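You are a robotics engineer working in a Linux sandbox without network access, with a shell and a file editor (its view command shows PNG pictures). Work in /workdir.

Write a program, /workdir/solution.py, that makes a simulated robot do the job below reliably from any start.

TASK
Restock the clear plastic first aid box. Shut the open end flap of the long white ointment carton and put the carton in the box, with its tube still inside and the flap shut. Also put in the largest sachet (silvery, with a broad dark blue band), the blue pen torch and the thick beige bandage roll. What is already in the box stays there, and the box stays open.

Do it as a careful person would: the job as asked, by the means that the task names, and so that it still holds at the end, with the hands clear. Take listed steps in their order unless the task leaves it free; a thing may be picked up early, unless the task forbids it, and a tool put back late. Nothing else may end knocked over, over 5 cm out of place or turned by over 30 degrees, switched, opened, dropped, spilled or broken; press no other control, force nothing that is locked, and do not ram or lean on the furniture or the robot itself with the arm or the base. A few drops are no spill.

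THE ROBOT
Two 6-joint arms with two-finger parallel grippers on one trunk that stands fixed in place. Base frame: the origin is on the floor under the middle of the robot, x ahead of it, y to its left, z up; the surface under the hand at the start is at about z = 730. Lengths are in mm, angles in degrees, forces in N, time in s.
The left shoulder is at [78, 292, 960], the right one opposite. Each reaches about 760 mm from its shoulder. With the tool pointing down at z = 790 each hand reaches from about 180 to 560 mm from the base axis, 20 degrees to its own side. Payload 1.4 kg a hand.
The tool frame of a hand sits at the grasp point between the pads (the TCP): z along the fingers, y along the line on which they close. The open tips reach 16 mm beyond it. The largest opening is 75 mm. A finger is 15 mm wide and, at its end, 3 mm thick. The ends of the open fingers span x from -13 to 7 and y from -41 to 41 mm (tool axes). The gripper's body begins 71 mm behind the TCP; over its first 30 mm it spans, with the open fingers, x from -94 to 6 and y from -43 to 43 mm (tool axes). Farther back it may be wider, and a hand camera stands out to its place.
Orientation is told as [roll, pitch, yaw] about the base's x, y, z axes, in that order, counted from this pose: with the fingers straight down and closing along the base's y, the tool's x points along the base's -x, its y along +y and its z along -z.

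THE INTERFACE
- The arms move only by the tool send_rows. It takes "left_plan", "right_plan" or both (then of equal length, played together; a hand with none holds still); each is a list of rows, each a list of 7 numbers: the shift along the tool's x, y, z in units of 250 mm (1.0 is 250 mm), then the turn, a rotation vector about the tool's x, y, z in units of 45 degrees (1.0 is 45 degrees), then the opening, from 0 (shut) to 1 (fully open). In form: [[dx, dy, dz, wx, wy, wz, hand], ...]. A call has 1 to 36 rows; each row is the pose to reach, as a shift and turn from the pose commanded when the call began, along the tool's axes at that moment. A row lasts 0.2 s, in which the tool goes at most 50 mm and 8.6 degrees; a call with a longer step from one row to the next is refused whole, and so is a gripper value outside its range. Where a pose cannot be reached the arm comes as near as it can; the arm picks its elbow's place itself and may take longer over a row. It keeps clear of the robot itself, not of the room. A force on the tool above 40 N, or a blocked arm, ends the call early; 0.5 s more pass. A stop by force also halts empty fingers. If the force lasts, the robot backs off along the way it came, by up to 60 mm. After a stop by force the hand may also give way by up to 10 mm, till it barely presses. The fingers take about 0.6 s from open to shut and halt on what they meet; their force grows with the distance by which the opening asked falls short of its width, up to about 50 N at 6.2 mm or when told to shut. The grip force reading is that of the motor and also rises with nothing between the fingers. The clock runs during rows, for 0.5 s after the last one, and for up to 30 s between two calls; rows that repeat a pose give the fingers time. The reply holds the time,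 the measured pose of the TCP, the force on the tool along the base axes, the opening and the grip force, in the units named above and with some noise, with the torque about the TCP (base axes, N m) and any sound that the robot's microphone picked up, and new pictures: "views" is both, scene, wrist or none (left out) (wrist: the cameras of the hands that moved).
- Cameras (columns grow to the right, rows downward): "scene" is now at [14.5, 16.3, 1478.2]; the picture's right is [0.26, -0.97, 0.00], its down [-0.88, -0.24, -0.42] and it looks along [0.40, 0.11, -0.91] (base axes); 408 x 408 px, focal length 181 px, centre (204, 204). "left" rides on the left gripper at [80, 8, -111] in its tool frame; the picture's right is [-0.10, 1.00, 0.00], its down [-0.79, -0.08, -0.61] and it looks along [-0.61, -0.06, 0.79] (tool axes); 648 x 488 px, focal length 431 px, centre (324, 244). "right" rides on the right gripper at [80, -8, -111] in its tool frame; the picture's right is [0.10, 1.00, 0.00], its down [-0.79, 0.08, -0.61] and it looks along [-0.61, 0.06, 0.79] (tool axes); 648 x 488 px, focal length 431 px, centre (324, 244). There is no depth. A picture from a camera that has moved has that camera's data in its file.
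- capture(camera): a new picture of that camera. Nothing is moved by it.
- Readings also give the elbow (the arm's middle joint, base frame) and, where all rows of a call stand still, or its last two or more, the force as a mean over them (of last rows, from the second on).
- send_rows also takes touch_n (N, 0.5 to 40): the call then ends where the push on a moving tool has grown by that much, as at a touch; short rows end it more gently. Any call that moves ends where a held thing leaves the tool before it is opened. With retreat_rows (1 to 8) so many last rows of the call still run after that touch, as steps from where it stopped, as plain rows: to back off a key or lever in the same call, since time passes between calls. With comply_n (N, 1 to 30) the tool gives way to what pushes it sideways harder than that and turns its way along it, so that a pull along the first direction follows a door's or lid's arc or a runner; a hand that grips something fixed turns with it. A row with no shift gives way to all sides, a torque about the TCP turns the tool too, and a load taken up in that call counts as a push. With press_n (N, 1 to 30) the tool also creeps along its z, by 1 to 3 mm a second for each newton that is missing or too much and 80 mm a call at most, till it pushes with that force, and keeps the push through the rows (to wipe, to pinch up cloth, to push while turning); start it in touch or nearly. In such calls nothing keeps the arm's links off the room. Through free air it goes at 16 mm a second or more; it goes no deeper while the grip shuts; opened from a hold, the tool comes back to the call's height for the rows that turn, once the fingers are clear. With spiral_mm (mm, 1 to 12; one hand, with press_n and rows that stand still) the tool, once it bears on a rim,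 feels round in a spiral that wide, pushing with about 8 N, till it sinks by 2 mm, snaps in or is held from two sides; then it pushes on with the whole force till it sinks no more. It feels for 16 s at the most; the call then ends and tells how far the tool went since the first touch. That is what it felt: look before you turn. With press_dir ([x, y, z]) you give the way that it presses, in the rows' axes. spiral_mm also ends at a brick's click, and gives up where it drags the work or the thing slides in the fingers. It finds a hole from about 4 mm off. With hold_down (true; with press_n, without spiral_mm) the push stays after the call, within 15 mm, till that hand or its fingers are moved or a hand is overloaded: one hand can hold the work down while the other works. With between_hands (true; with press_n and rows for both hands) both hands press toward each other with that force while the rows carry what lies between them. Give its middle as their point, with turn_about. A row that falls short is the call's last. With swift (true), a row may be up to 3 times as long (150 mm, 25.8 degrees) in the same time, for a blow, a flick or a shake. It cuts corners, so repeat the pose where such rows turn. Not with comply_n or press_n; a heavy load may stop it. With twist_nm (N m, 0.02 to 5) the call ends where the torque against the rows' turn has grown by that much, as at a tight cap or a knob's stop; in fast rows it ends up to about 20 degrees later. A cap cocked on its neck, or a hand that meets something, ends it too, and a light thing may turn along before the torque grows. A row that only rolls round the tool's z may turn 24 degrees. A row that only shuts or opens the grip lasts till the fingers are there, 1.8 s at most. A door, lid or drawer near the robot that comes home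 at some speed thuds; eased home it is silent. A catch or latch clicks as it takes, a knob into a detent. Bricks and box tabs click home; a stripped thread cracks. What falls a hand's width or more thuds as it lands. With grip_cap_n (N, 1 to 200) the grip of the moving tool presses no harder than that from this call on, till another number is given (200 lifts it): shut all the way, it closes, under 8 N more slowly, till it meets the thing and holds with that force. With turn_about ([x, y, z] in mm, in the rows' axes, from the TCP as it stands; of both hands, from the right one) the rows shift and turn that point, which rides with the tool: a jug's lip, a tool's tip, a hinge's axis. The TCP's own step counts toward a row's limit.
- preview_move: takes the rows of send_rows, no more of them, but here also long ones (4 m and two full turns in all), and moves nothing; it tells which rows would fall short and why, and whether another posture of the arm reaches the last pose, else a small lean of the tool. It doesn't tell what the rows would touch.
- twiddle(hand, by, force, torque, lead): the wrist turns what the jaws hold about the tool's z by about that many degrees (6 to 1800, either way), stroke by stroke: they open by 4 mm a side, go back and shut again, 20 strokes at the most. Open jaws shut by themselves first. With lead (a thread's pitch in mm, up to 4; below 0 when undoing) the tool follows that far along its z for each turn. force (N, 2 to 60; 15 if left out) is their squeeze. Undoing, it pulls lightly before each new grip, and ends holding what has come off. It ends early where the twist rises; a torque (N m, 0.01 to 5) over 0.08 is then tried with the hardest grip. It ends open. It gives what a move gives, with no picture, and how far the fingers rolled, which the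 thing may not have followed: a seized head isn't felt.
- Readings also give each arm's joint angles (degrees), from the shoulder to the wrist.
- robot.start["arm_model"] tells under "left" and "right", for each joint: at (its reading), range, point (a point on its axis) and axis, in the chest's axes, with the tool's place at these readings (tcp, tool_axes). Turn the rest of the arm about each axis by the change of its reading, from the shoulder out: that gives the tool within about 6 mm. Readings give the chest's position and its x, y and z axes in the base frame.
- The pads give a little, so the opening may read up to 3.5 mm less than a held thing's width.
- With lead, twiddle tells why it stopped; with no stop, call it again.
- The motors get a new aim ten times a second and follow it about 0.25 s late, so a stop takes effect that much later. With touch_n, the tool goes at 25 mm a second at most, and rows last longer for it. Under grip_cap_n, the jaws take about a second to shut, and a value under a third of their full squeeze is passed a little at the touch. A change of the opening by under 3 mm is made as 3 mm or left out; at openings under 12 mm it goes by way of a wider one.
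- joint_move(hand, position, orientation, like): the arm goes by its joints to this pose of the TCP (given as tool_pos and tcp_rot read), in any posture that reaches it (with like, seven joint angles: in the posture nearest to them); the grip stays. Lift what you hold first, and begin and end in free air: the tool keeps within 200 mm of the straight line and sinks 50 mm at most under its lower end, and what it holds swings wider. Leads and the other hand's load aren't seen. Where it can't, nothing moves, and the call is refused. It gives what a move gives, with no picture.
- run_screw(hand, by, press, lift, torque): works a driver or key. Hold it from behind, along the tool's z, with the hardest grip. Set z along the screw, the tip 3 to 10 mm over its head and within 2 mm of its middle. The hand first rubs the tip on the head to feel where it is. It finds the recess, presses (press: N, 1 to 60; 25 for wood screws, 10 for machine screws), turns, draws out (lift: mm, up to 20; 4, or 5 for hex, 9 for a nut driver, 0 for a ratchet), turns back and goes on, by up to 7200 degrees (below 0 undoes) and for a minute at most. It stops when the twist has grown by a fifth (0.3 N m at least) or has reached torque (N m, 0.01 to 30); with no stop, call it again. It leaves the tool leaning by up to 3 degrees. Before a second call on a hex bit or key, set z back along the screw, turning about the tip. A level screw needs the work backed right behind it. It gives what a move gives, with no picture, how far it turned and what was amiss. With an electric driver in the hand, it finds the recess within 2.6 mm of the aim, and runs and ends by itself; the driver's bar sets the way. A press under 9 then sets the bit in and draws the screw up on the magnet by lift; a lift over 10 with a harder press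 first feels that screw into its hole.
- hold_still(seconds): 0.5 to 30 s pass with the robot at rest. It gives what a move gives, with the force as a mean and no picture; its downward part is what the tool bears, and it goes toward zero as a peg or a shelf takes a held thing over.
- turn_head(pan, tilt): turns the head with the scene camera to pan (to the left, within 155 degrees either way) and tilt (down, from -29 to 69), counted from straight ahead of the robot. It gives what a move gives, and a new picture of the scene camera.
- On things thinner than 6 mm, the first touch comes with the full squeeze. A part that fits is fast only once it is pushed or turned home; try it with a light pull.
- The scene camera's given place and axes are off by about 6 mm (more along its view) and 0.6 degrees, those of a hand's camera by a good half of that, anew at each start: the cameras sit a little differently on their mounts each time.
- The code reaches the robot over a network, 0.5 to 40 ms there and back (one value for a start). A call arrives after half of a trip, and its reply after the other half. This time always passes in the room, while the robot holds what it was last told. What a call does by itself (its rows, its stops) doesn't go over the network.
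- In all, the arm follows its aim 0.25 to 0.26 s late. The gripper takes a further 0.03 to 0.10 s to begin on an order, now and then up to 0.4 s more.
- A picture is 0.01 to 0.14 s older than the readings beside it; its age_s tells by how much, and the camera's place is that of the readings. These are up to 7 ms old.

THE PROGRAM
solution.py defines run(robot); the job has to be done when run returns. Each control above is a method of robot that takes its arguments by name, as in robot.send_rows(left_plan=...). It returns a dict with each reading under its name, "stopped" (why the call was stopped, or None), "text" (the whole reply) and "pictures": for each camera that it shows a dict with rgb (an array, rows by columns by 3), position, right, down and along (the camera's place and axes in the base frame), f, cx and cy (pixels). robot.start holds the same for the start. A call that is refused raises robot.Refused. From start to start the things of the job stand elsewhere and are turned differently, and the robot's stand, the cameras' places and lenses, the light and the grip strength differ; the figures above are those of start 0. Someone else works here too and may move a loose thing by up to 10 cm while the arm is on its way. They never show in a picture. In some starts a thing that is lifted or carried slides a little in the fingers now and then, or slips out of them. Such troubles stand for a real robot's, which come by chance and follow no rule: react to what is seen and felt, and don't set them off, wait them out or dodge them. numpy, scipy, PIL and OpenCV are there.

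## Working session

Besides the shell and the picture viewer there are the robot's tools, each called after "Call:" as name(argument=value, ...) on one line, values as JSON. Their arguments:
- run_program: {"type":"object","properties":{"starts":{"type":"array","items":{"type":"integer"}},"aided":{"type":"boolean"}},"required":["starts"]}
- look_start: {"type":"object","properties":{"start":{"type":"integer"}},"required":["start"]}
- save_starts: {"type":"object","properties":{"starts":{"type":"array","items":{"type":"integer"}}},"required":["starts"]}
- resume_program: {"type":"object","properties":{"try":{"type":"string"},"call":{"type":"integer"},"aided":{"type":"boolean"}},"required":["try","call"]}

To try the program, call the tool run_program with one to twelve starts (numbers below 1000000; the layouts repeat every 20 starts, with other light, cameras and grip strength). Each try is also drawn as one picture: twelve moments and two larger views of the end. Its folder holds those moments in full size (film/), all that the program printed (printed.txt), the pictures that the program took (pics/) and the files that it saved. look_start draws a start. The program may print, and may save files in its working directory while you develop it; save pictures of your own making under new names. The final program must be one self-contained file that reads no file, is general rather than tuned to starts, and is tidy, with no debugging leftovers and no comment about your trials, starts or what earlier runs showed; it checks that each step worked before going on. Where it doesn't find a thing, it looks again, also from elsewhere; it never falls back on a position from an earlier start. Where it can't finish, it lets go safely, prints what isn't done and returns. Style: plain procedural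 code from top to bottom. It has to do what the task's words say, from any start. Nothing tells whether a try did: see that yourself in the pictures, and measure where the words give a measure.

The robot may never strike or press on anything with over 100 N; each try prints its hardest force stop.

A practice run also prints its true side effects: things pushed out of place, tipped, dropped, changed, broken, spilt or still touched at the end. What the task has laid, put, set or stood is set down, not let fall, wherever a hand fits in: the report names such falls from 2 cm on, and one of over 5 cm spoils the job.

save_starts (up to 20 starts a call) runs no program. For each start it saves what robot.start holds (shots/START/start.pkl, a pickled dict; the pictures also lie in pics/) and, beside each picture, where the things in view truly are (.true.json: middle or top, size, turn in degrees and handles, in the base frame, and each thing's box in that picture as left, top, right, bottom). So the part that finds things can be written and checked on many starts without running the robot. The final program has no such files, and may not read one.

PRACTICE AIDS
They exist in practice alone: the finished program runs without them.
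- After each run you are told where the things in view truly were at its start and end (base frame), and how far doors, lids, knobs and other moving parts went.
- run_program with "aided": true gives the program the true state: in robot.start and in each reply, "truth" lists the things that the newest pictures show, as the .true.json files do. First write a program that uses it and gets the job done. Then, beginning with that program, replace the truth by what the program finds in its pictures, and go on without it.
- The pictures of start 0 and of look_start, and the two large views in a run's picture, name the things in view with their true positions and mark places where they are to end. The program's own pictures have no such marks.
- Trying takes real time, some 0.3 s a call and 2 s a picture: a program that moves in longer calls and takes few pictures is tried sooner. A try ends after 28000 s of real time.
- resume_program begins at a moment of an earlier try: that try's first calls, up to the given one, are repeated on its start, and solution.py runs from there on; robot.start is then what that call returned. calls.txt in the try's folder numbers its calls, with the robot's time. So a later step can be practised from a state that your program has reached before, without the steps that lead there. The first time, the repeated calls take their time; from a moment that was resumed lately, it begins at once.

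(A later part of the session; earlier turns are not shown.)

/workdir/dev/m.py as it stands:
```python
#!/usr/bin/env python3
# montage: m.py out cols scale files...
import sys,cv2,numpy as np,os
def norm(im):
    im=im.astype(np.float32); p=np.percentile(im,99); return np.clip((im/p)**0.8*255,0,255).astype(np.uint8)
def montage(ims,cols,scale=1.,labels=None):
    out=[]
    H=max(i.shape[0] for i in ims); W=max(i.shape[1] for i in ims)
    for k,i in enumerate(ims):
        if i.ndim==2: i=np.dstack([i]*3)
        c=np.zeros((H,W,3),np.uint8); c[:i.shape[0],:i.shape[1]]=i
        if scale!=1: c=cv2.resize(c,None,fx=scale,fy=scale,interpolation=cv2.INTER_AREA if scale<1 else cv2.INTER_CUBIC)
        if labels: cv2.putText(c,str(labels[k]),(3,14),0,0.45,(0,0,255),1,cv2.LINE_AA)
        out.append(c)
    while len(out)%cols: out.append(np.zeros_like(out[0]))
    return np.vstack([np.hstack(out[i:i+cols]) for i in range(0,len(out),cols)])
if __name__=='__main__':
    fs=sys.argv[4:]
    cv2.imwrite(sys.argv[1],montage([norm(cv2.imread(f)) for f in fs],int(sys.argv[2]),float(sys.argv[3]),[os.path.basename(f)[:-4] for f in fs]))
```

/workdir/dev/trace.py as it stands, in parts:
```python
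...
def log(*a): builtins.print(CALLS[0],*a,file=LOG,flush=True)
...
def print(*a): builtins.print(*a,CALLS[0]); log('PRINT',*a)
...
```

Call:
run_program(starts=[101,102,103,106])

```text
start 101: the program ran to its end; ended at 305 s after 197 calls; force stops 0; side effects: none; picture: runs/018_start101/film.png
truly, at the start (base frame, mm): carton flap middle [267.0, 183.0, 758.0], turned to 100.0 degrees (shut 0.0, open 150.0); ointment carton middle [268.0, 254.0, 742.0], turned -91.0 degrees; first aid box middle [436.0, 311.0, 770.0], turned 1.0 degrees; rehydration salts sachet middle [300.0, 414.0, 732.0]; pen torch middle [271.0, -16.0, 738.0], turned -18.0 degrees; crepe bandage middle [480.0, 148.0, 750.0]; tweezer arm middle [407.0, -291.0, 735.0], turned to -0.0 degrees (shut 0.0, open 2.0); tweezers middle [400.0, -290.0, 732.0], turned 84.0 degrees; Monday lid middle [472.0, -222.0, 754.0], turned to -0.0 degrees (shut 0.0, open 125.0); vitamin capsule middle [487.0, -343.0, 740.0], turned -14.0 degrees; blister pack middle [395.0, -210.0, 732.0], turned 14.0 degrees; inspection card middle [355.0, -385.0, 730.0], its own corners [[302.0, -428.0, 730.0], [412.0, -422.0, 730.0], [408.0, -342.0, 730.0], [298.0, -348.0, 730.0]], 100% lying open; vitamin capsule middle [484.0, -368.0, 740.0], turned 5.0 degrees; capsule dish middle [495.0, -355.0, 740.0], turned 0.0 degrees; Tuesday lid middle [498.0, -221.0, 754.0], turned to -0.0 degrees (shut 0.0, open 125.0); vitamin capsule middle [508.0, -359.0, 740.0], turned 62.0 degrees
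truly, at the end (base frame, mm): carton flap middle [432.0, 376.0, 750.0], turned to -0.0 degrees (shut 0.0, open 150.0); ointment carton middle [420.0, 318.0, 751.0], turned 78.0 degrees; first aid box middle [428.0, 310.0, 770.0], turned 3.0 degrees; rehydration salts sachet middle [459.0, 329.0, 747.0]; pen torch middle [395.0, 319.0, 767.0], turned -98.0 degrees; crepe bandage middle [473.0, 315.0, 767.0]; lid middle [355.0, -490.0, 859.0], turned 80.0 degrees; rubber stamp middle [250.0, -425.0, 769.0], turned 80.0 degrees; hand gel pump bottle middle [260.0, -515.0, 818.0], turned 100.0 degrees; contents list middle [285.0, -245.0, 731.0], its own corners [[238.0, -322.0, 730.0], [343.0, -315.0, 730.0], [332.0, -168.0, 730.0], [228.0, -175.0, 731.0]], 100% lying open; torch key middle [398.0, 296.0, 778.0], slid to -0.0 (shut 0.0, open 2.0); gauze bandage middle [377.0, 316.0, 751.0]; medicine bottle middle [355.0, -490.0, 798.0], turned 80.0 degrees; inspection card middle [355.0, -385.0, 730.0], its own corners [[302.0, -428.0, 730.0], [412.0, -422.0, 730.0], [408.0, -342.0, 730.0], [298.0, -348.0, 730.0]], 100% lying open; surgical tape roll middle [384.0, 228.0, 756.0], turned 92.0 degrees; tweezer arm middle [407.0, -291.0, 735.0], turned to -0.0 degrees (shut 0.0, open 2.0)
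truly, parts that move: carton flap turns from 0 (shut) to 150 (open) degrees: 100 at the start, -0 to 100 on the way, -0 at the end; tweezer arm turns from 0 (shut) to 2 (open) degrees: -0 at the start, -0 to -0 on the way, -0 at the end; Monday lid turns from 0 (shut) to 125 (open) degrees: -0 at the start, -0 to -0 on the way, -0 at the end; Tuesday lid turns from 0 (shut) to 125 (open) degrees: -0 at the start, -0 to -0 on the way, -0 at the end; torch key slides from 0 (shut) to 2 (open) mm: -0 at the start, -0 to -0 on the way, -0 at the end; Wednesday lid turns from 0 (shut) to 125 (open) degrees: -0 at the start, -0 to -0 on the way, -0 at the end; Thursday lid turns from 0 (shut) to 125 (open) degrees: -0 at the start, -0 to -0 on the way, -0 at the end

start 102: the program ran to its end; ended at 376 s after 225 calls; force stops 0; side effects: none; picture: runs/018_start102/film.png
truly, at the start (base frame, mm): carton flap middle [217.0, 233.0, 758.0], turned to 100.0 degrees (shut 0.0, open 150.0); ointment carton middle [218.0, 304.0, 742.0], turned -91.0 degrees; first aid box middle [386.0, 361.0, 770.0], turned 1.0 degrees; rehydration salts sachet middle [250.0, 464.0, 732.0]; pen torch middle [214.0, 31.0, 738.0], turned -87.0 degrees; crepe bandage middle [430.0, 198.0, 750.0]; vitamin capsule middle [434.0, -318.0, 740.0], turned 5.0 degrees; vitamin capsule middle [437.0, -293.0, 740.0], turned -14.0 degrees; capsule dish middle [445.0, -305.0, 740.0], turned 0.0 degrees; vitamin capsule middle [458.0, -309.0, 740.0], turned 62.0 degrees; tweezer arm middle [357.0, -241.0, 735.0], turned to -0.0 degrees (shut 0.0, open 2.0); lid middle [305.0, -440.0, 859.0], turned 80.0 degrees; tweezers middle [350.0, -240.0, 732.0], turned 84.0 degrees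; inspection card middle [305.0, -335.0, 730.0], its own corners [[252.0, -378.0, 730.0], [362.0, -372.0, 730.0], [358.0, -292.0, 730.0], [248.0, -298.0, 730.0]], 100% lying open; Monday lid middle [422.0, -172.0, 754.0], turned to -0.0 degrees (shut 0.0, open 125.0); medicine cup middle [460.0, -415.0, 751.0], turned 0.0 degrees
truly, at the end (base frame, mm): carton flap middle [390.0, 425.0, 756.0], turned to 0.0 degrees (shut 0.0, open 150.0); ointment carton middle [380.0, 366.0, 758.0], turned 80.0 degrees; first aid box middle [392.0, 359.0, 770.0], turned 2.0 degrees; rehydration salts sachet middle [430.0, 384.0, 747.0]; pen torch middle [357.0, 368.0, 767.0], turned -95.0 degrees; crepe bandage middle [419.0, 369.0, 770.0]; hand gel pump bottle pump middle [212.0, -475.0, 928.0], slid to -0.0 (shut 0.0, open 13.0); lid middle [305.0, -440.0, 859.0], turned 80.0 degrees; hand gel pump bottle middle [210.0, -465.0, 818.0], turned 100.0 degrees; rubber stamp middle [200.0, -375.0, 769.0], turned 80.0 degrees; medicine bottle middle [305.0, -440.0, 798.0], turned 80.0 degrees; torch key middle [363.0, 345.0, 777.0], slid to -0.0 (shut 0.0, open 2.0); gauze bandage middle [340.0, 364.0, 751.0]; surgical tape roll middle [346.0, 278.0, 756.0], turned 91.0 degrees; inspection card middle [305.0, -335.0, 730.0], its own corners [[252.0, -378.0, 730.0], [362.0, -372.0, 730.0], [358.0, -292.0, 730.0], [248.0, -298.0, 730.0]], 100% lying open; bottle cap middle [374.0, 292.0, 750.0], turned 91.0 degrees
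truly, parts that move: carton flap turns from 0 (shut) to 150 (open) degrees: 100 at the start, -0 to 100 on the way, 0 at the end; tweezer arm turns from 0 (shut) to 2 (open) degrees: -0 at the start, -0 to -0 on the way, -0 at the end; Monday lid turns from 0 (shut) to 125 (open) degrees: -0 at the start, -0 to -0 on the way, -0 at the end; torch key slides from 0 (shut) to 2 (open) mm: -0 at the start, -0 to -0 on the way, -0 at the end; Tuesday lid turns from 0 (shut) to 125 (open) degrees: -0 at the start, -0 to -0 on the way, -0 at the end; Wednesday lid turns from 0 (shut) to 125 (open) degrees: -0 at the start, -0 to -0 on the way, -0 at the end; Thursday lid turns from 0 (shut) to 125 (open) degrees: -0 at the start, -0 to -0 on the way, -0 at the end; hand gel pump bottle pump slides from 0 (shut) to 13 (open) mm: -0 at the start, -0 to -0 on the way, -0 at the end
Trying again: no hand can bring the carton to the box 77
seek carton 78
Trying again: no hand can bring the carton to the box 85
seek carton 85
Trying again: no hand can bring the carton to the box 91
seek carton 91
Trying again: no hand can bring the carton to the box 97
seek carton 97
Trying again: no hand can bring the carton to the box 103
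seek carton 103

start 103: the program ran to its end; ended at 388 s after 223 calls; force stops 0; side effects: ointment carton was let fall 4 cm into its place; picture: runs/018_start103/film.png
truly, at the start (base frame, mm): carton flap middle [354.0, -24.0, 758.0], turned to 100.0 degrees (shut 0.0, open 150.0); ointment carton middle [405.0, 25.0, 742.0], turned -136.0 degrees; first aid box middle [563.0, -53.0, 770.0], turned -44.0 degrees; rehydration salts sachet middle [540.0, 116.0, 732.0]; pen torch middle [211.0, -190.0, 738.0], turned 18.0 degrees; crepe bandage middle [480.0, -199.0, 750.0]; blister pack middle [269.0, -297.0, 732.0], turned -45.0 degrees; Monday lid middle [212.0, -455.0, 754.0], turned to -0.0 degrees (shut 0.0, open 125.0); Tuesday lid middle [231.0, -473.0, 754.0], turned to -0.0 degrees (shut 0.0, open 125.0); Wednesday lid middle [250.0, -491.0, 754.0], turned to -0.0 degrees (shut 0.0, open 125.0); Thursday lid middle [269.0, -508.0, 754.0], turned to -0.0 degrees (shut 0.0, open 125.0); Friday lid middle [288.0, -526.0, 754.0], turned to -0.0 degrees (shut 0.0, open 125.0); pill box middle [270.0, -508.0, 741.0], turned -43.0 degrees; Saturday lid middle [307.0, -544.0, 754.0], turned to -0.0 degrees (shut 0.0, open 125.0); surgical tape roll middle [473.0, -77.0, 757.0], turned 45.0 degrees; Sunday lid middle [326.0, -562.0, 754.0], turned to -0.0 degrees (shut 0.0, open 125.0)
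truly, at the end (base frame, mm): carton flap middle [502.0, -72.0, 762.0], turned to -0.0 degrees (shut 0.0, open 150.0); ointment carton middle [550.0, -37.0, 759.0], turned -144.0 degrees; first aid box middle [562.0, -52.0, 770.0], turned -44.0 degrees; rehydration salts sachet middle [598.0, -70.0, 746.0]; pen torch middle [211.0, -190.0, 738.0], turned 18.0 degrees; crepe bandage middle [569.0, -68.0, 769.0]; blister pack middle [269.0, -297.0, 732.0], turned -45.0 degrees; Monday lid middle [212.0, -455.0, 754.0], turned to -0.0 degrees (shut 0.0, open 125.0); Tuesday lid middle [231.0, -473.0, 754.0], turned to -0.0 degrees (shut 0.0, open 125.0); torch key middle [234.0, -182.0, 748.0], slid to -0.0 (shut 0.0, open 2.0); Wednesday lid middle [250.0, -491.0, 754.0], turned to -0.0 degrees (shut 0.0, open 125.0); Thursday lid middle [269.0, -508.0, 754.0], turned to -0.0 degrees (shut 0.0, open 125.0); pill box middle [270.0, -508.0, 741.0], turned -43.0 degrees; Friday lid middle [288.0, -526.0, 754.0], turned to -0.0 degrees (shut 0.0, open 125.0); Saturday lid middle [307.0, -544.0, 754.0], turned to -0.0 degrees (shut 0.0, open 125.0); Sunday lid middle [326.0, -562.0, 754.0], turned to -0.0 degrees (shut 0.0, open 125.0)
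truly, parts that move: carton flap turns from 0 (shut) to 150 (open) degrees: 100 at the start, 0 to 100 on the way, -0 at the end; Monday lid turns from 0 (shut) to 125 (open) degrees: -0 at the start, -0 to -0 on the way, -0 at the end; Tuesday lid turns from 0 (shut) to 125 (open) degrees: -0 at the start, -0 to -0 on the way, -0 at the end; Wednesday lid turns from 0 (shut) to 125 (open) degrees: -0 at the start, -0 to -0 on the way, -0 at the end; Thursday lid turns from 0 (shut) to 125 (open) degrees: -0 at the start, -0 to -0 on the way, -0 at the end; Friday lid turns from 0 (shut) to 125 (open) degrees: -0 at the start, -0 to -0 on the way, -0 at the end; Saturday lid turns from 0 (shut) to 125 (open) degrees: -0 at the start, -0 to -0 on the way, -0 at the end; Sunday lid turns from 0 (shut) to 125 (open) degrees: -0 at the start, -0 to -0 on the way, -0 at the end
seek torch 132
moved torch 139
seek torch 140
moved torch 146
seek torch 147
moved torch 153
seek torch 154
moved torch 160
seek torch 161
moved torch 167
seek torch 168
moved torch 174
seek torch 175
moved torch 181
seek torch 182
moved torch 188

start 106: the program ran to its end; ended at 399 s after 217 calls; force stops 0; side effects: none; picture: runs/018_start106/film.png
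truly, at the start (base frame, mm): carton flap middle [367.0, 83.0, 758.0], turned to 100.0 degrees (shut 0.0, open 150.0); ointment carton middle [368.0, 154.0, 742.0], turned -91.0 degrees; first aid box middle [536.0, 211.0, 770.0], turned 1.0 degrees; rehydration salts sachet middle [400.0, 314.0, 732.0]; pen torch middle [397.0, -135.0, 738.0], turned -20.0 degrees; crepe bandage middle [580.0, 48.0, 750.0]; gauze bandage middle [494.0, 217.0, 751.0]; surgical tape roll middle [489.0, 130.0, 757.0], turned 90.0 degrees; clear plastic bag middle [530.0, 229.0, 761.0]; gauze swab middle [527.0, 202.0, 757.0], its own corners [[510.0, 157.0, 769.0], [572.0, 185.0, 751.0], [545.0, 247.0, 750.0], [483.0, 221.0, 771.0]], 100% lying open; cotton wool roll middle [537.0, 288.0, 753.0]; bottle cap middle [516.0, 145.0, 750.0], turned 91.0 degrees; first aid lid middle [536.0, 210.0, 736.0], turned -179.0 degrees; antiseptic bottle middle [555.0, 145.0, 750.0], turned 91.0 degrees; blister pack middle [500.0, -170.0, 732.0], turned 0.0 degrees; wipe sachet middle [644.0, 307.0, 732.0]
truly, at the end (base frame, mm): ointment carton middle [523.0, 219.0, 755.0], turned 81.0 degrees; first aid box middle [536.0, 211.0, 770.0], turned 1.0 degrees; rehydration salts sachet middle [564.0, 224.0, 743.0]; pen torch middle [511.0, 233.0, 777.0], turned 90.0 degrees; crepe bandage middle [580.0, 48.0, 750.0]; contents list middle [385.0, -345.0, 731.0], its own corners [[338.0, -422.0, 730.0], [443.0, -415.0, 730.0], [432.0, -268.0, 730.0], [328.0, -275.0, 731.0]], 100% lying open; rubber stamp middle [350.0, -525.0, 769.0], turned 80.0 degrees; hand gel pump bottle pump middle [362.0, -625.0, 928.0], slid to -0.0 (shut 0.0, open 13.0); torch key middle [510.0, 257.0, 786.0], slid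 to -0.0 (shut 0.0, open 2.0); gauze bandage middle [486.0, 225.0, 751.0]; hand gel pump bottle middle [360.0, -615.0, 818.0], turned 100.0 degrees; lid middle [455.0, -590.0, 859.0], turned 80.0 degrees; blister pack middle [495.0, -310.0, 732.0], turned 14.0 degrees; inspection card middle [455.0, -485.0, 730.0], its own corners [[402.0, -528.0, 730.0], [512.0, -522.0, 730.0], [508.0, -442.0, 730.0], [398.0, -448.0, 730.0]], 100% lying open; cotton wool roll middle [535.0, 299.0, 753.0]; clear plastic bag middle [522.0, 229.0, 748.0]
truly, parts that move: carton flap turns from 0 (shut) to 150 (open) degrees: 100 at the start, 0 to 100 on the way, -0 at the end; torch key slides from 0 (shut) to 2 (open) mm: -0 at the start, -0 to -0 on the way, -0 at the end; Monday lid turns from 0 (shut) to 125 (open) degrees: -0 at the start, -0 to -0 on the way, -0 at the end; Tuesday lid turns from 0 (shut) to 125 (open) degrees: -0 at the start, -0 to -0 on the way, -0 at the end; tweezer arm turns from 0 (shut) to 2 (open) degrees: -0 at the start, -0 to -0 on the way, -0 at the end; Wednesday lid turns from 0 (shut) to 125 (open) degrees: -0 at the start, -0 to -0 on the way, -0 at the end; Thursday lid turns from 0 (shut) to 125 (open) degrees: -0 at the start, -0 to -0 on the way, -0 at the end; hand gel pump bottle pump slides from 0 (shut) to 13 (open) mm: -0 at the start, -0 to -0 on the way, -0 at the end
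seek bandage 159
moved bandage 165
seek bandage 166
moved bandage 172
seek bandage 173
moved bandage 179
seek bandage 180
moved bandage 186
seek bandage 187
moved bandage 193
seek bandage 194
moved bandage 200
seek bandage 201
moved bandage 207
seek bandage 208
moved bandage 214
```

```bash
cd /workdir && echo 102 && grep -v "   play" runs/018_start102/log.txt | cut -c1-150 | sed -n 1,60p | grep -v "refine.* 2[0-9] fit\|refine.* 12 fit"; echo 103; grep -v "   play" runs/018_start103/log.txt | cut -c1-150 | awk '$1>=125 && $1<=140'; echo 106; grep -v "   play" runs/018_start106/log.txt | cut -c1-150 | awk '$1>=152 && $1<=166'
```

```text
102
26  spot box True [378.2 355.  730. ] 0.5
26  spot carton True [214.3 301.8 730. ] -91.5
51  spot carton True [212.5 305.  730. ] -92.0
51  level True -0.4062981757798422
51  spot box True [378.7 360.  730. ] 0.5
51  spot bandage True [422.5 197.5 730. ] -163.5
51  spot torch True [206.9  31.8 730. ] -87.5
51  spot carton True [212.5 305.  730. ] -92.0
51  spot sachet True [244.9 466.8 730. ] -93.5
51 == STATE flap clock 63.6
53   refine open carton 1 fit 0.71 [213.2 304.3 730. ] -91.5 d [0.7 0.7]
53  spot carton True [213.2 304.3 730. ] -91.5
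54    above l tcp [223.2 340.7 858.4] F [ 3.   1.4 -1.3] w 47.9 g 0.1
56   refine open carton 1 fit 0.62 [212.6 309.7 730. ] -92.0 d [-5.3 -0.7]
59    hold 0.0 l tcp [214.9 340.  752.9] F [ 0.8 -1.2  1.8] w 30.8 g 12.8
60    hold 0.0 l tcp [214.9 340.  752.9] F [-0.4 -1.6  0.4] w 30.8 g 12.5
61    hold 0 r tcp [ 212.4 -331.7  986.3] F [ 0.1  0.  -0.1] w 0.3 g 0.1
62    above r tcp [213.  212.1 853.7] F [-3.8 -8.3 -0.3] w 0.3 g 0.0
73    TEXT heard: click None
75    rise r tcp [213.  203.1 856.6] F [ 1.   1.3 -2. ] w 0.3 g 0.0 
76    hold 42 l tcp [214.4 340.  752.9] F [ 0.3 -0.7  0.5] w 41.7 g 0.0
77    rise l tcp [222.2 341.2 859.2] F [ 0.3  0.6 -1.4] w 41.7 g 0.2 
77 == STATE carton clock 123.7
77  plan_take carton None None 50.0
77 PRINT Trying again: no hand can bring the carton to the box
77    rise l tcp [222.2 341.2 859.2] F [ 0.3  0.6 -1.4] w 41.7 g 0.2 
78    hold 14.3 r tcp [213.2 203.6 857.2] F [-0.7 -0.3 -1.8] w 14.3 g 0.1
78    rise r tcp [213.2 203.6 857.2] F [-0.7 -0.3 -1.8] w 14.3 g 0.1 
78  SEEK carton
85   refine carton 3 fit 0.75 [211.3 303.7 730. ] -91.0 d [0.7 1.3]
85  spot carton True [211.3 303.7 730. ] -91.0
85 == STATE carton clock 143.3
85  plan_take carton None None 50.0
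85 PRINT Trying again: no hand can bring the carton to the box
85    rise l tcp [230.  181.8 905.2] F [-2.5  3.3 -1.5] w 74.8 g 0.0 
85    rise r tcp [ 213.9 -329.   990.8] F [3.3 0.5 0.1] w 14.3 g 0.1 
85  SEEK carton
91   refine carton 3 fit 0.74 [211.3 303.  730. ] -91.0 d [0.7 0. ]
91  spot carton True [211.3 303.  730. ] -91.0
91 == STATE carton clock 157.7
91  plan_take carton None None 50.0
91 PRINT Trying again: no hand can bring the carton to the box
91    rise l tcp [226.1 180.3 904.3] F [ 2.9  0.1 -0.6] w 74.8 g 0.0 
91    rise r tcp [ 213.9 -329.   990.8] F [2.2 1.3 1.7] w 14.3 g 0.1 
91  SEEK carton
97   refine carton 3 fit 0.76 [211.3 303.7 730. ] -91.0 d [-0.7 -0. ]
97  spot carton True [211.3 303.7 730. ] -91.0
97 == STATE carton clock 172.1
97  plan_take carton None None 50.0
97 PRINT Trying again: no hand can bring the carton to the box
97    rise l tcp [226.8 180.8 906.5] F [-2.   1.8 -1. ] w 74.8 g 0.0 
97    rise r tcp [ 213.9 -329.   990.8] F [2.4 1.2 1.6] w 14.3 g 0.1 
103
131    hold 34 l tcp [574.9 -63.1 783.5] F [-6.4  5.2  1.3] w 34.3 g 0.0
132    rise l tcp [561.6 -48.9 846.5] F [ 0.3 -0.3 -2.2] w 34.3 g 0.0 
132 == STATE torch clock 210.3
132  plan_take torch left [-8.  12.  -0.8] 3.6
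132  SEEK torch
139   refine torch 3 fit 0.89 [ 186. -194.  730.] 17.5 d [0.7 0. ]
139  spot torch True [ 186. -194.  730.] 17.5
139 == STATE torch clock 228.7
139  plan_take torch left [-8.  12.  -0.8] 3.6
140  SEEK torch
106
157    hold 34 l tcp [501.7 237.8 786.9] F [0.4 0.4 1.5] w 33.6 g 0.0
158    rise l tcp [495.1 239.  850.8] F [-0.2 -0.6 -2.7] w 33.6 g 0.1 
158 == STATE bandage clock 256.6
158  plan_take bandage right [ 47.4  29.2 165.4] 5.1
159  SEEK bandage
165   refine bandage 3 fit 0.75 [566.2  59.7 730. ] -166.0 d [-1.3 -0. ]
165  spot bandage True [566.2  59.7 730. ] -166.0
165 == STATE bandage clock 273.5
165  plan_take bandage right [ 47.4  29.2 165.4] 5.0
166  SEEK bandage
```

```bash
cd /workdir && cut -c1-150 runs/018_start103/log.txt | awk '$1>=52 && $1<=102'
```

```text
53   refine open carton 1 fit 0.80 [386.6  20.9 730. ] -137.0 d [ 0.7 -0.7]
53  spot carton True [386.6  20.9 730. ] -137.0
54    above l tcp [414.   43.1 855.3] F [ 5.3 -2.1  0.6] w 48.0 g 0.0
55    play 5 l tcp [409.6  44.9 794.6] F [ 1.6 -0.1  2. ] w 48.0 g 0.1 err [-2.6  0.1  0.2] 
56   refine open carton 1 fit 0.69 [388.8  16.6 730. ] 43.5 d [1.3 4.7]
57    play 1 l tcp [414.7  43.1 784.5] F [-4.7  2.7  1. ] w 48.0 g 0.0 err [-0.5  1.4 -1.9] 
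58    play 1 l tcp [420.2  40.  789.3] F [-4.6  2.2  0.4] w 48.0 g 0.1 err [ 5.  -1.8  3. ] 
59    play 1 l tcp [412.6  43.4 783.9] F [ 5.4 -3.1 -0.7] w 48.0 g 0.1 err [-2.6  1.7 -2.5] 
60    play 1 l tcp [413.9  40.9 785.5] F [-4.4  3.5 -0.2] w 48.0 g 0.1 err [-1.3 -0.8 -0.9] 
61    play 5 l tcp [415.3  42.1 752.4] F [ 4.2 -1.8 -0.1] w 48.0 g 0.1 err [0.1 0.4 1.1] 
62    hold 0.0 l tcp [414.6  43.8 750.2] F [-1.5  0.3  0.5] w 30.1 g 12.3
63    hold 0.0 l tcp [414.2  44.  750.2] F [-0.9  0.2  0.4] w 30.1 g 11.9
64    hold 0 r tcp [ 213.9 -328.6  998.7] F [ 0.4 -0.2  0.5] w 0.0 g 0.0
65    above r tcp [316.7 -50.8 853.7] F [-0.1 -2.5  1.7] w 0.0 g 0.1
66    play 5 r tcp [326.8 -42.7 783.9] F [-1.9 -1.   2.4] w 0.0 g 0.0 err [ 0.  -1.2 -0.4] 
67    play 2 r tcp [325.8 -42.9 776.5] F [-1.  -0.5  1.8] w 0.0 g 0.0 err [-1.  -0.6 -2. ] 
68    play 2 r tcp [325.4 -42.4 771.4] F [-0.9 -1.5  2. ] w 0.0 g 0.0 err [-1.4 -0.6 -1.7] 
69    play 2 r tcp [325.3 -42.4 765. ] F [-0.8 -1.9  2.4] w 0.0 g 0.0 err [-1.6 -1.  -2.9] 
70    play 2 r tcp [325.8 -41.7 761.2] F [-1.8 -1.5  2.9] w 0.0 g 0.1 err [-1.2 -0.4 -1.7] 
71    play 2 r tcp [329.8 -37.5 759.1] F [-2.9 -0.9  2.8] w 0.0 g 0.0 err [1.1 2.3 0.5] 
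72    play 2 r tcp [331.8 -34.9 754.2] F [-1.5 -0.7  4.3] w 0.0 g 0.1 err [ 0.9  2.7 -0.7] 
73    TEXT heard: click None
73    play 2 r tcp [335.  -32.4 752.2] F [-3.6 -2.1  2.5] w 0.0 g 0.1 err [1.2 2.5 0.2] 
74    play 2 r tcp [322.7 -46.  753.4] F [ 2.3  2.5 -2.9] w 0.0 g 0.0 err [-1.1 -1.6 -3.2] 
75    rise r tcp [310.7 -57.9 857.8] F [ 1.3 -0.9 -3.4] w 0.0 g 0.1 
76    hold 42 l tcp [415.3  43.4 750.1] F [0.3 0.  1.1] w 42.0 g 0.1
77    rise l tcp [415.1  43.6 855.8] F [ 0.  -0.2 -2.1] w 42.0 g 0.1 
77 == STATE carton clock 129.0
77  plan_take carton right [ 34.3  -0.  176.7] 0.4
80   refine carton 1 fit 0.84 [387.3  17.6 730. ] -136.5 d [0. 0.]
80  spot carton True [387.3  17.6 730. ] -136.5
81    above r tcp [383.5  13.5 852.6] F [ 3.9  4.6 -0.1] w 51.0 g 0.0
82    play 4 r tcp [386.8  17.  799.8] F [-0.5  0.2  2.6] w 51.0 g 0.0 err [2.1 1.9 5.3] 
83    play 1 r tcp [384.6  15.  793.8] F [-0.6 -0.2  2.3] w 51.0 g 0.1 err [-0.1 -0.1 -0.7] 
84   refine carton 1 fit 0.79 [388.2  16.6 730. ] -137.0 d [-0.   1.3]
85    play 1 r tcp [386.1  13.6 787. ] F [0.5 0.  3.4] w 51.0 g 0.1 err [ 0.6 -0.5  0.6] 
86    play 5 r tcp [384.6  14.1 751. ] F [-1.9 -1.4  2.9] w 51.0 g 0.1 err [-0.9 -0.  -0.4] 
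87    hold 0.0 r tcp [384.3  13.9 750.3] F [-1.5 -1.6  1.6] w 30.1 g 12.0
88    hold 0.0 r tcp [384.3  13.9 750.3] F [-1.8 -1.5  0.9] w 30.1 g 11.8
89    rise r tcp [384.   14.2 853.6] F [ 2.2  1.9 -3.5] w 30.1 g 11.5 
89  set_down [-16.  10.  22.] -90.0 tilt 0
90    above r tcp [534.1 -44.7 867.6] F [7.2 4.9 1.1] w 30.1 g 11.8
91    play 3 r tcp [528.6 -44.5 838.2] F [-0.8 -0.2  1.7] w 30.1 g 11.6 err [-3.3  0.  -0.3] 
92    play 1 r tcp [534.1 -43.7 837.4] F [-7.2 -3.5 -0.4] w 30.1 g 12.3 err [ 2.3  0.8 -1.1] 
93    play 1 r tcp [528.8 -46.8 832. ] F [7.6 4.5 0.3] w 30.1 g 11.9 err [-3.1 -2.3 -6.5] 
94    play 1 r tcp [532.1 -43.9 838.3] F [ 9.4  5.1 -1.6] w 30.1 g 12.0 err [ 0.3  0.6 -0.1] 
95    play 2 r tcp [533.8 -42.2 836.2] F [4.6 1.1 1.7] w 30.1 g 12.5 err [1.7 1.8 3.6] 
96    play 2 r tcp [532.1 -44.1 829. ] F [-8.  -4.  -0.8] w 30.1 g 11.9 err [ 0.1 -0.   2. ] 
97    play 2 r tcp [533.3 -42.9 827.3] F [ 0.1 -1.1 -1.1] w 30.1 g 11.5 err [1.3 1.3 5.9] 
98    hold 42 r tcp [533.6 -43.5 827.3] F [-0.5 -0.3  1. ] w 42.0 g 0.2
99    rise r tcp [532.5 -42.4 858.4] F [-4.4 -3.4 -1.8] w 42.0 g 0.1 
99 == STATE sachet clock 163.0
99  plan_take sachet left [0. 0. 0.] 1.4
102   refine sachet 1 fit 0.86 [522.5 110.  730. ] -138.5 d [0. 0.]
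102  spot sachet True [522.5 110.  730. ] -138.5
```

```bash
cd /workdir && python3 dev/m.py dev/b.png 2 1 $(for s in 101 102 103 106; do ls runs/018_start$s/pics/*.png | tail -1; done); for s in 101 102; do grep -v "refine\|spot" runs/018_start$s/log.txt | cut -c1-120 | grep -B1 "set_down\|hold [345]\|plan_take\|hold [01].0" | grep -v "^--\|STATE" | cut -c1-110; done
```

```text
61    play 5 l tcp [265.  292.1 750.2] F [-0.9 -0.4  1.8] w 48.1 g 0.0 err [-1.4  0.1 -1.1] 
62    hold 0.0 l tcp [262.8 291.4 748.7] F [ 0.3 -0.1  1.5] w 30.2 g 12.1
63    hold 0.0 l tcp [262.8 291.4 748.7] F [-0.1  0.2  1.2] w 30.2 g 12.9
79    rise r tcp [265.6 154.9 858.4] F [-1.7 -1.5 -1.6] w 0.3 g 0.0 
80    hold 42 l tcp [262.4 291.7 748.7] F [-0.4  0.8  0. ] w 42.1 g 0.1
81  plan_take carton left [0. 0. 0.] 0.0
89    play 5 l tcp [262.3 255.6 748.9] F [-1.2  0.3  1.9] w 51.0 g 0.1 err [ 0.8 -0.7 -1.1] 
90    hold 0.0 l tcp [259.6 257.2 747. ] F [-1.2  0.3  1. ] w 30.2 g 12.9
91    hold 0.0 l tcp [259.6 257.2 747. ] F [-1.   0.9 -0.5] w 30.2 g 12.7
92    rise l tcp [260.1 258.5 861.1] F [-0.4 -0.3 -2.5] w 30.2 g 12.5 
92  set_down [-16.  10.  22.] 90.0 tilt 0
106    play 2 l tcp [414.7 320.2 778.8] F [-0.3 -0.2  5. ] w 30.2 g 12.1 err [ 4.  -0.7  6.9] 
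107    hold 42 l tcp [415.6 320.3 774.7] F [-1.6  0.   2.6] w 42.1 g 0.0
108  plan_take sachet left [0. 0. 0.] 1.1
121    play 2 l tcp [298.8 419.5 746.9] F [-1.5 -0.2  8.9] w 42.1 g 0.3 err [1.5 0.7 5.3] 
122    hold 1.0 l tcp [298.6 422.  746.3] F [-1.9 -1.8  6.7] w 3.4 g 23.2
123    hold 1.0 l tcp [298.5 422.2 746.4] F [-2.  -1.7  6.5] w 3.4 g 22.4
124    rise l tcp [298.6 419.6 855. ] F [-2.4 -2.6 -2.7] w 2.9 g 21.0 
124  set_down [24. 30. 22.] 90.0 tilt 0
139    play 1 l tcp [452.8 337.9 767.5] F [3.4 0.3 0.5] w 3.4 g 7.5 err [ 2.2 -0.6 -0.8] 
140    hold 34 l tcp [453.5 337.4 766.8] F [-1.9 -0.3  1.5] w 33.5 g 0.1
141  plan_take torch left [ 0. 12.  0.] 0.8
148    play 5 l tcp [264.4 -15.5 748.4] F [-1.3  1.7  1.8] w 40.8 g 0.1 err [-1.4  0.7  0. ] 
149    hold 0.0 l tcp [264.8 -15.8 748.4] F [-1.   2.6  1.8] w 18.7 g 9.4
150    hold 0.0 l tcp [264.8 -15.8 748.4] F [-1.6  2.1  2.8] w 18.7 g 9.5
151    rise l tcp [265.8 -12.9 852.7] F [-0.1 -0.6 -2.6] w 18.7 g 9.3 
151  set_down [-41.7   9.2  28.1] -90.0 tilt 14
166    play 1 l tcp [390.  320.9 778.5] F [-0.4  0.5  2.3] w 18.7 g 8.5 err [ 1.  -0.6  2.3] 
167    hold 34 l tcp [387.  321.8 779.1] F [0.3 0.3 3.8] w 33.8 g 0.1
168  plan_take bandage left [ 33.1  30.1 170.4] 0.9
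175    play 5 l tcp [474.7 145.  761.3] F [ 0.7 -0.4  1.7] w 56.9 g 0.1 err [ 0.9 -0.8  1.3] 
176    hold 0.0 l tcp [473.6 146.1 759. ] F [ 0.4 -2.1  1. ] w 40.0 g 10.1
177    hold 0.0 l tcp [473.6 146.1 759. ] F [-0.5  0.2  1.7] w 40.0 g 10.2
178    rise l tcp [475.9 137.7 862.6] F [ 2.4 -0.1 -2.9] w 40.0 g 9.3 
178  set_down [32. 10. 22.] 90.0 tilt 0
192    play 2 l tcp [457.  325.4 781.7] F [-2.  -0.2  1.5] w 40.0 g 8.9 err [ 1.2 -0.6  0.7] 
193    hold 48 l tcp [458.4 325.6 782.2] F [-2.3 -0.4  1.3] w 48.1 g 0.1
58    play 5 l tcp [216.8 340.8 753.2] F [-0.8 -0.5  2.5] w 47.9 g 0.0 err [ 1.6  2.  -0.3] 
59    hold 0.0 l tcp [214.9 340.  752.9] F [ 0.8 -1.2  1.8] w 30.8 g 12.8
60    hold 0.0 l tcp [214.9 340.  752.9] F [-0.4 -1.6  0.4] w 30.8 g 12.5
75    rise r tcp [213.  203.1 856.6] F [ 1.   1.3 -2. ] w 0.3 g 0.0 
76    hold 42 l tcp [214.4 340.  752.9] F [ 0.3 -0.7  0.5] w 41.7 g 0.0
77  plan_take carton None None 50.0
85  plan_take carton None None 50.0
91  plan_take carton None None 50.0
97  plan_take carton None None 50.0
103  plan_take carton None None 50.0
109  plan_take carton left [ -5.9 -22.    1.2] 2.1
116    play 5 l tcp [215.3 308.7 754.1] F [-1.3 -1.   2.3] w 50.7 g 0.0 err [ 0.7 -0.4 -0.2] 
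117    hold 0.0 l tcp [214.8 308.9 753.6] F [-2.   0.   2.7] w 31.6 g 9.2
118    hold 0.0 l tcp [214.8 308.9 753.6] F [-2.5  0.3  2.3] w 31.6 g 8.3
119    rise l tcp [218.9 310.2 864.5] F [-0.2 -1.2 -2.3] w 31.4 g 7.3 
119  set_down [-8. 10. 22.] 90.0 tilt 0
134    play 1 l tcp [372.3 364.7 778.4] F [-3.3  0.   4.8] w 30.5 g 9.1 err [ 2.9 -0.6  2.8] 
135    hold 42 l tcp [371.9 365.2 777.9] F [0.1 0.1 3.1] w 41.4 g 0.0
136  plan_take sachet left [  0.  -0. 180.] 0.8
149    play 2 l tcp [245.7 467.7 748.1] F [-0.9  0.8  9.4] w 41.7 g 0.4 err [1.2 0.1 6.4] 
150    hold 1.0 l tcp [246.1 465.7 748.2] F [-1.9 -0.1  9.4] w 5.9 g 8.8
151    hold 1.0 l tcp [246.1 465.7 748.2] F [-1.3 -1.7  9.4] w 5.9 g 9.7
152    rise l tcp [248.1 467.  849.2] F [-0.8 -1.7 -2.8] w 5.9 g 8.8 
152  set_down [24. 20. 22.] 90.0 tilt 0
167    play 1 l tcp [403.6 381.3 770. ] F [ 0.3 -0.3  1.8] w 5.0 g 5.0 err [ 1.1 -0.4 -0.2] 
168    hold 34 l tcp [403.4 381.  769.6] F [0.2 1.4 0.6] w 34.2 g 0.0
169  plan_take torch left [-8.  0.  0.] 1.2
176    play 5 l tcp [210.9  33.8 752.5] F [0.2 0.4 2. ] w 40.9 g 0.0 err [0.3 0.1 1.8] 
177    hold 0.0 l tcp [210.9  34.8 751.1] F [0.6 0.7 1.2] w 19.3 g 11.3
178    hold 0.0 l tcp [210.9  34.8 751.1] F [0.  0.4 0.9] w 19.3 g 12.1
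179    rise l tcp [215.6  35.5 857.8] F [-0.6 -0.6 -2.5] w 19.3 g 11.4 
179  set_down [-32.  10.  22.] -90.0 tilt 0
193    play 2 l tcp [348.  372.  783.4] F [-0.8  1.3  7.6] w 18.8 g 8.7 err [-0.8  1.2  7.3] 
194    hold 34 l tcp [347.  372.  779.4] F [-0.8  1.2  3.8] w 33.6 g 0.0
195  plan_take bandage left [ 18.3  30.7 174.3] 0.7
202    play 5 l tcp [425.2 195.9 759.2] F [ 0.1 -1.7  0.7] w 57.1 g 0.1 err [-0.4 -0.4 -0.5] 
203    hold 0.0 l tcp [424.8 197.2 757.8] F [-3.4  1.4  1.8] w 42.3 g 4.9
204    hold 0.0 l tcp [424.8 197.2 757.8] F [-0.2 -0.6  2.1] w 42.3 g 4.8
205    rise l tcp [427.8 186.5 865.1] F [ 1.7 -1.  -2.3] w 40.3 g 9.9 
205  set_down [32. 10. 22.] 90.0 tilt 0
220    play 1 l tcp [415.  373.5 783.6] F [-1.4 -0.2  1.7] w 40.3 g 9.1 err [6.9 0.8 3.8] 
221    hold 48.3 l tcp [415.6 373.6 783.6] F [-2.2 -0.6  1.9] w 48.2 g 0.0
```

View /workdir/dev/b.png

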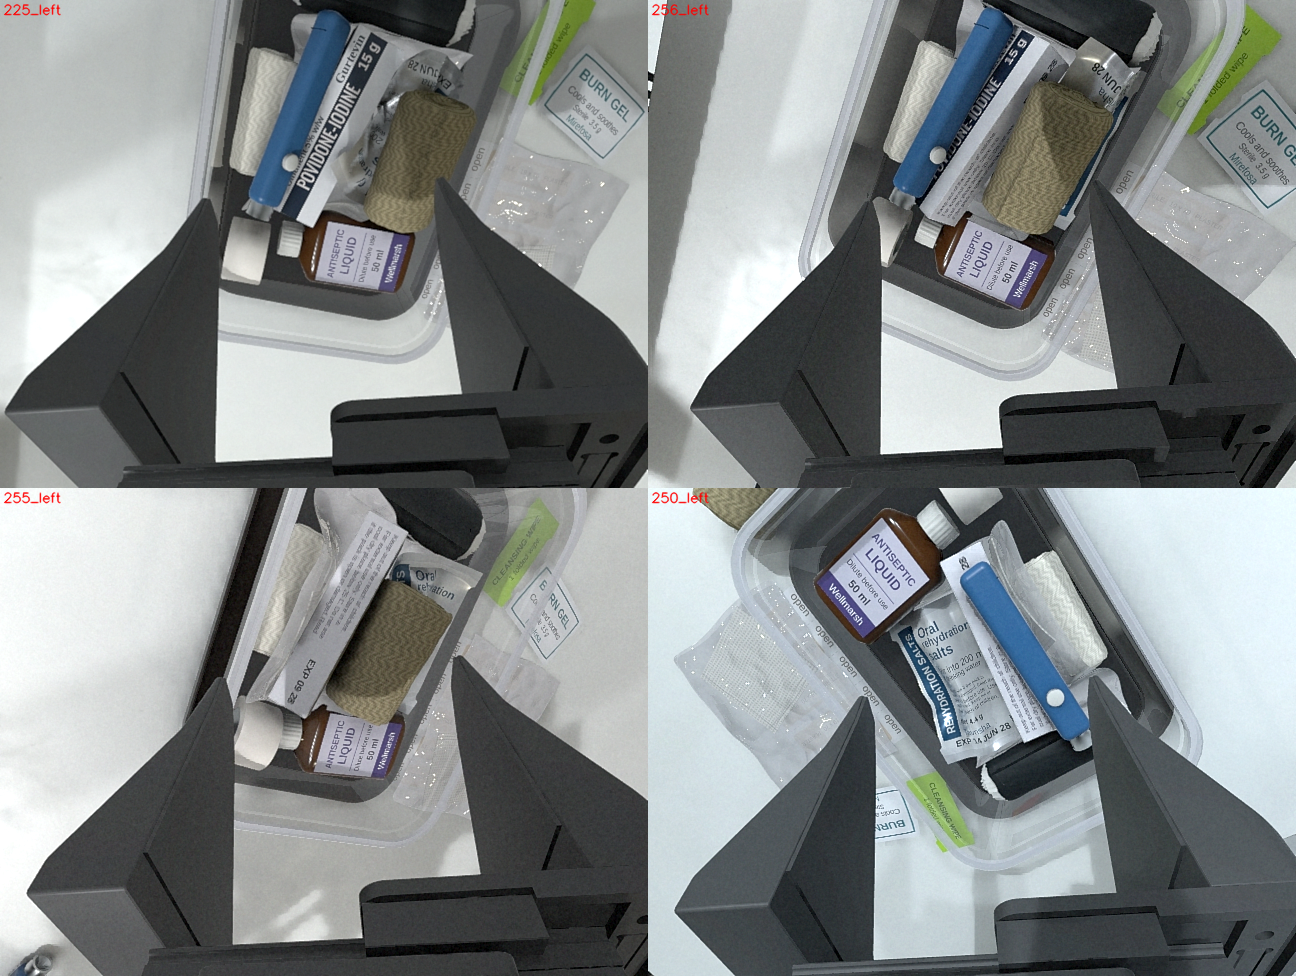

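```bash
cd /workdir && python3 - <<'E'
import re,glob,numpy as np
for f in sorted(glob.glob('runs/018*/log.txt')):
    on=False
    for l in open(f):
        if 'set_down' in l: on=True; row=[]
        elif on and ' play ' in l:
            m=[np.array(x.split(),float) for x in re.findall(r'\[([^\]]*)\]',l)]; row.append('%d:%.1f/%.0f'%(m[0][2]-730,m[1][2],m[2][2]))
        elif on and ' hold ' in l: on=False; print(f[14:17],' '.join(row[-13:]))
E
```

```text
101 106:1.4/0 99:1.8/-1 94:1.2/0 88:2.4/-0 82:1.3/-1 76:1.6/-0 70:1.2/-1 64:2.3/-1 58:0.5/-1 53:2.0/0 50:3.4/3 48:5.0/7
101 105:1.4/0 99:2.2/-0 93:2.0/-0 88:1.6/0 80:1.0/-1 74:2.2/-2 70:1.9/0 64:3.4/-0 58:2.8/-0 52:2.0/-0 47:0.9/-0 41:2.6/1 37:0.5/-1
101 106:1.3/0 100:0.8/-0 94:1.0/-0 89:0.8/0 83:0.1/0 78:1.4/1 72:0.0/1 66:1.1/0 61:1.9/2 55:3.0/1 49:2.4/1 48:2.3/2
101 106:2.2/0 100:2.0/0 94:1.6/-0 89:2.1/-0 83:0.6/-0 77:0.9/-1 72:0.4/-0 67:0.1/-0 62:0.5/0 55:2.4/-1 51:1.5/1
102 106:2.2/0 99:2.6/-1 93:1.7/-1 88:1.6/-0 83:1.5/-0 77:0.6/0 71:1.6/0 64:0.7/-1 61:1.6/1 56:2.5/2 51:2.6/3 48:4.8/3
102 106:2.3/1 102:3.4/1 95:2.4/0 90:2.1/0 83:3.3/-0 78:1.7/0 71:1.2/-1 67:1.5/1 61:3.1/0 55:3.3/0 48:1.8/-0 43:1.5/0 40:1.8/-0
102 109:0.3/-0 103:2.0/0 97:1.3/-1 92:1.0/0 86:0.3/0 81:1.9/1 75:1.6/1 71:1.9/2 64:2.4/1 59:3.2/2 55:4.0/3 53:7.6/7
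102 109:0.6/-0 103:1.2/0 97:1.0/0 91:1.3/-0 85:1.4/0 79:1.3/-0 74:0.6/-0 69:2.0/0 64:1.1/1 61:1.1/3 56:1.8/4 53:1.7/4
103 108:1.7/-0 107:-0.4/-1 102:0.3/-6 108:-1.6/-0 106:1.7/4 99:-0.8/2 97:-1.1/6
103 103:1.1/1 96:0.6/-0 93:1.5/2 88:2.3/3 80:4.1/1 76:0.4/2 72:1.2/3 66:0.8/2 61:1.2/2 58:2.3/3 53:1.1/4
103 108:1.4/2 102:1.7/2 94:1.2/-0 86:1.8/-3 85:1.6/1 78:1.9/0 74:0.7/2 68:2.8/2 63:3.3/2 58:2.0/4 56:2.7/4
106 106:-0.4/-2 106:-0.4/-2 107:-2.0/-1 104:1.3/2 101:0.8/5
106 106:0.9/0 102:1.9/2 96:1.8/1 90:2.2/1 82:1.0/-2 79:1.3/1 73:1.9/2 69:1.8/2 63:1.8/2 56:2.5/2 51:0.9/3 44:2.0/2 41:1.9/2
106 106:1.4/1 109:-0.5/4 105:1.1/-0 100:1.6/1 95:0.7/1 90:1.6/2 84:1.3/2 78:1.5/1 72:1.3/1 66:1.9/1 62:2.9/3 59:1.6/5
```

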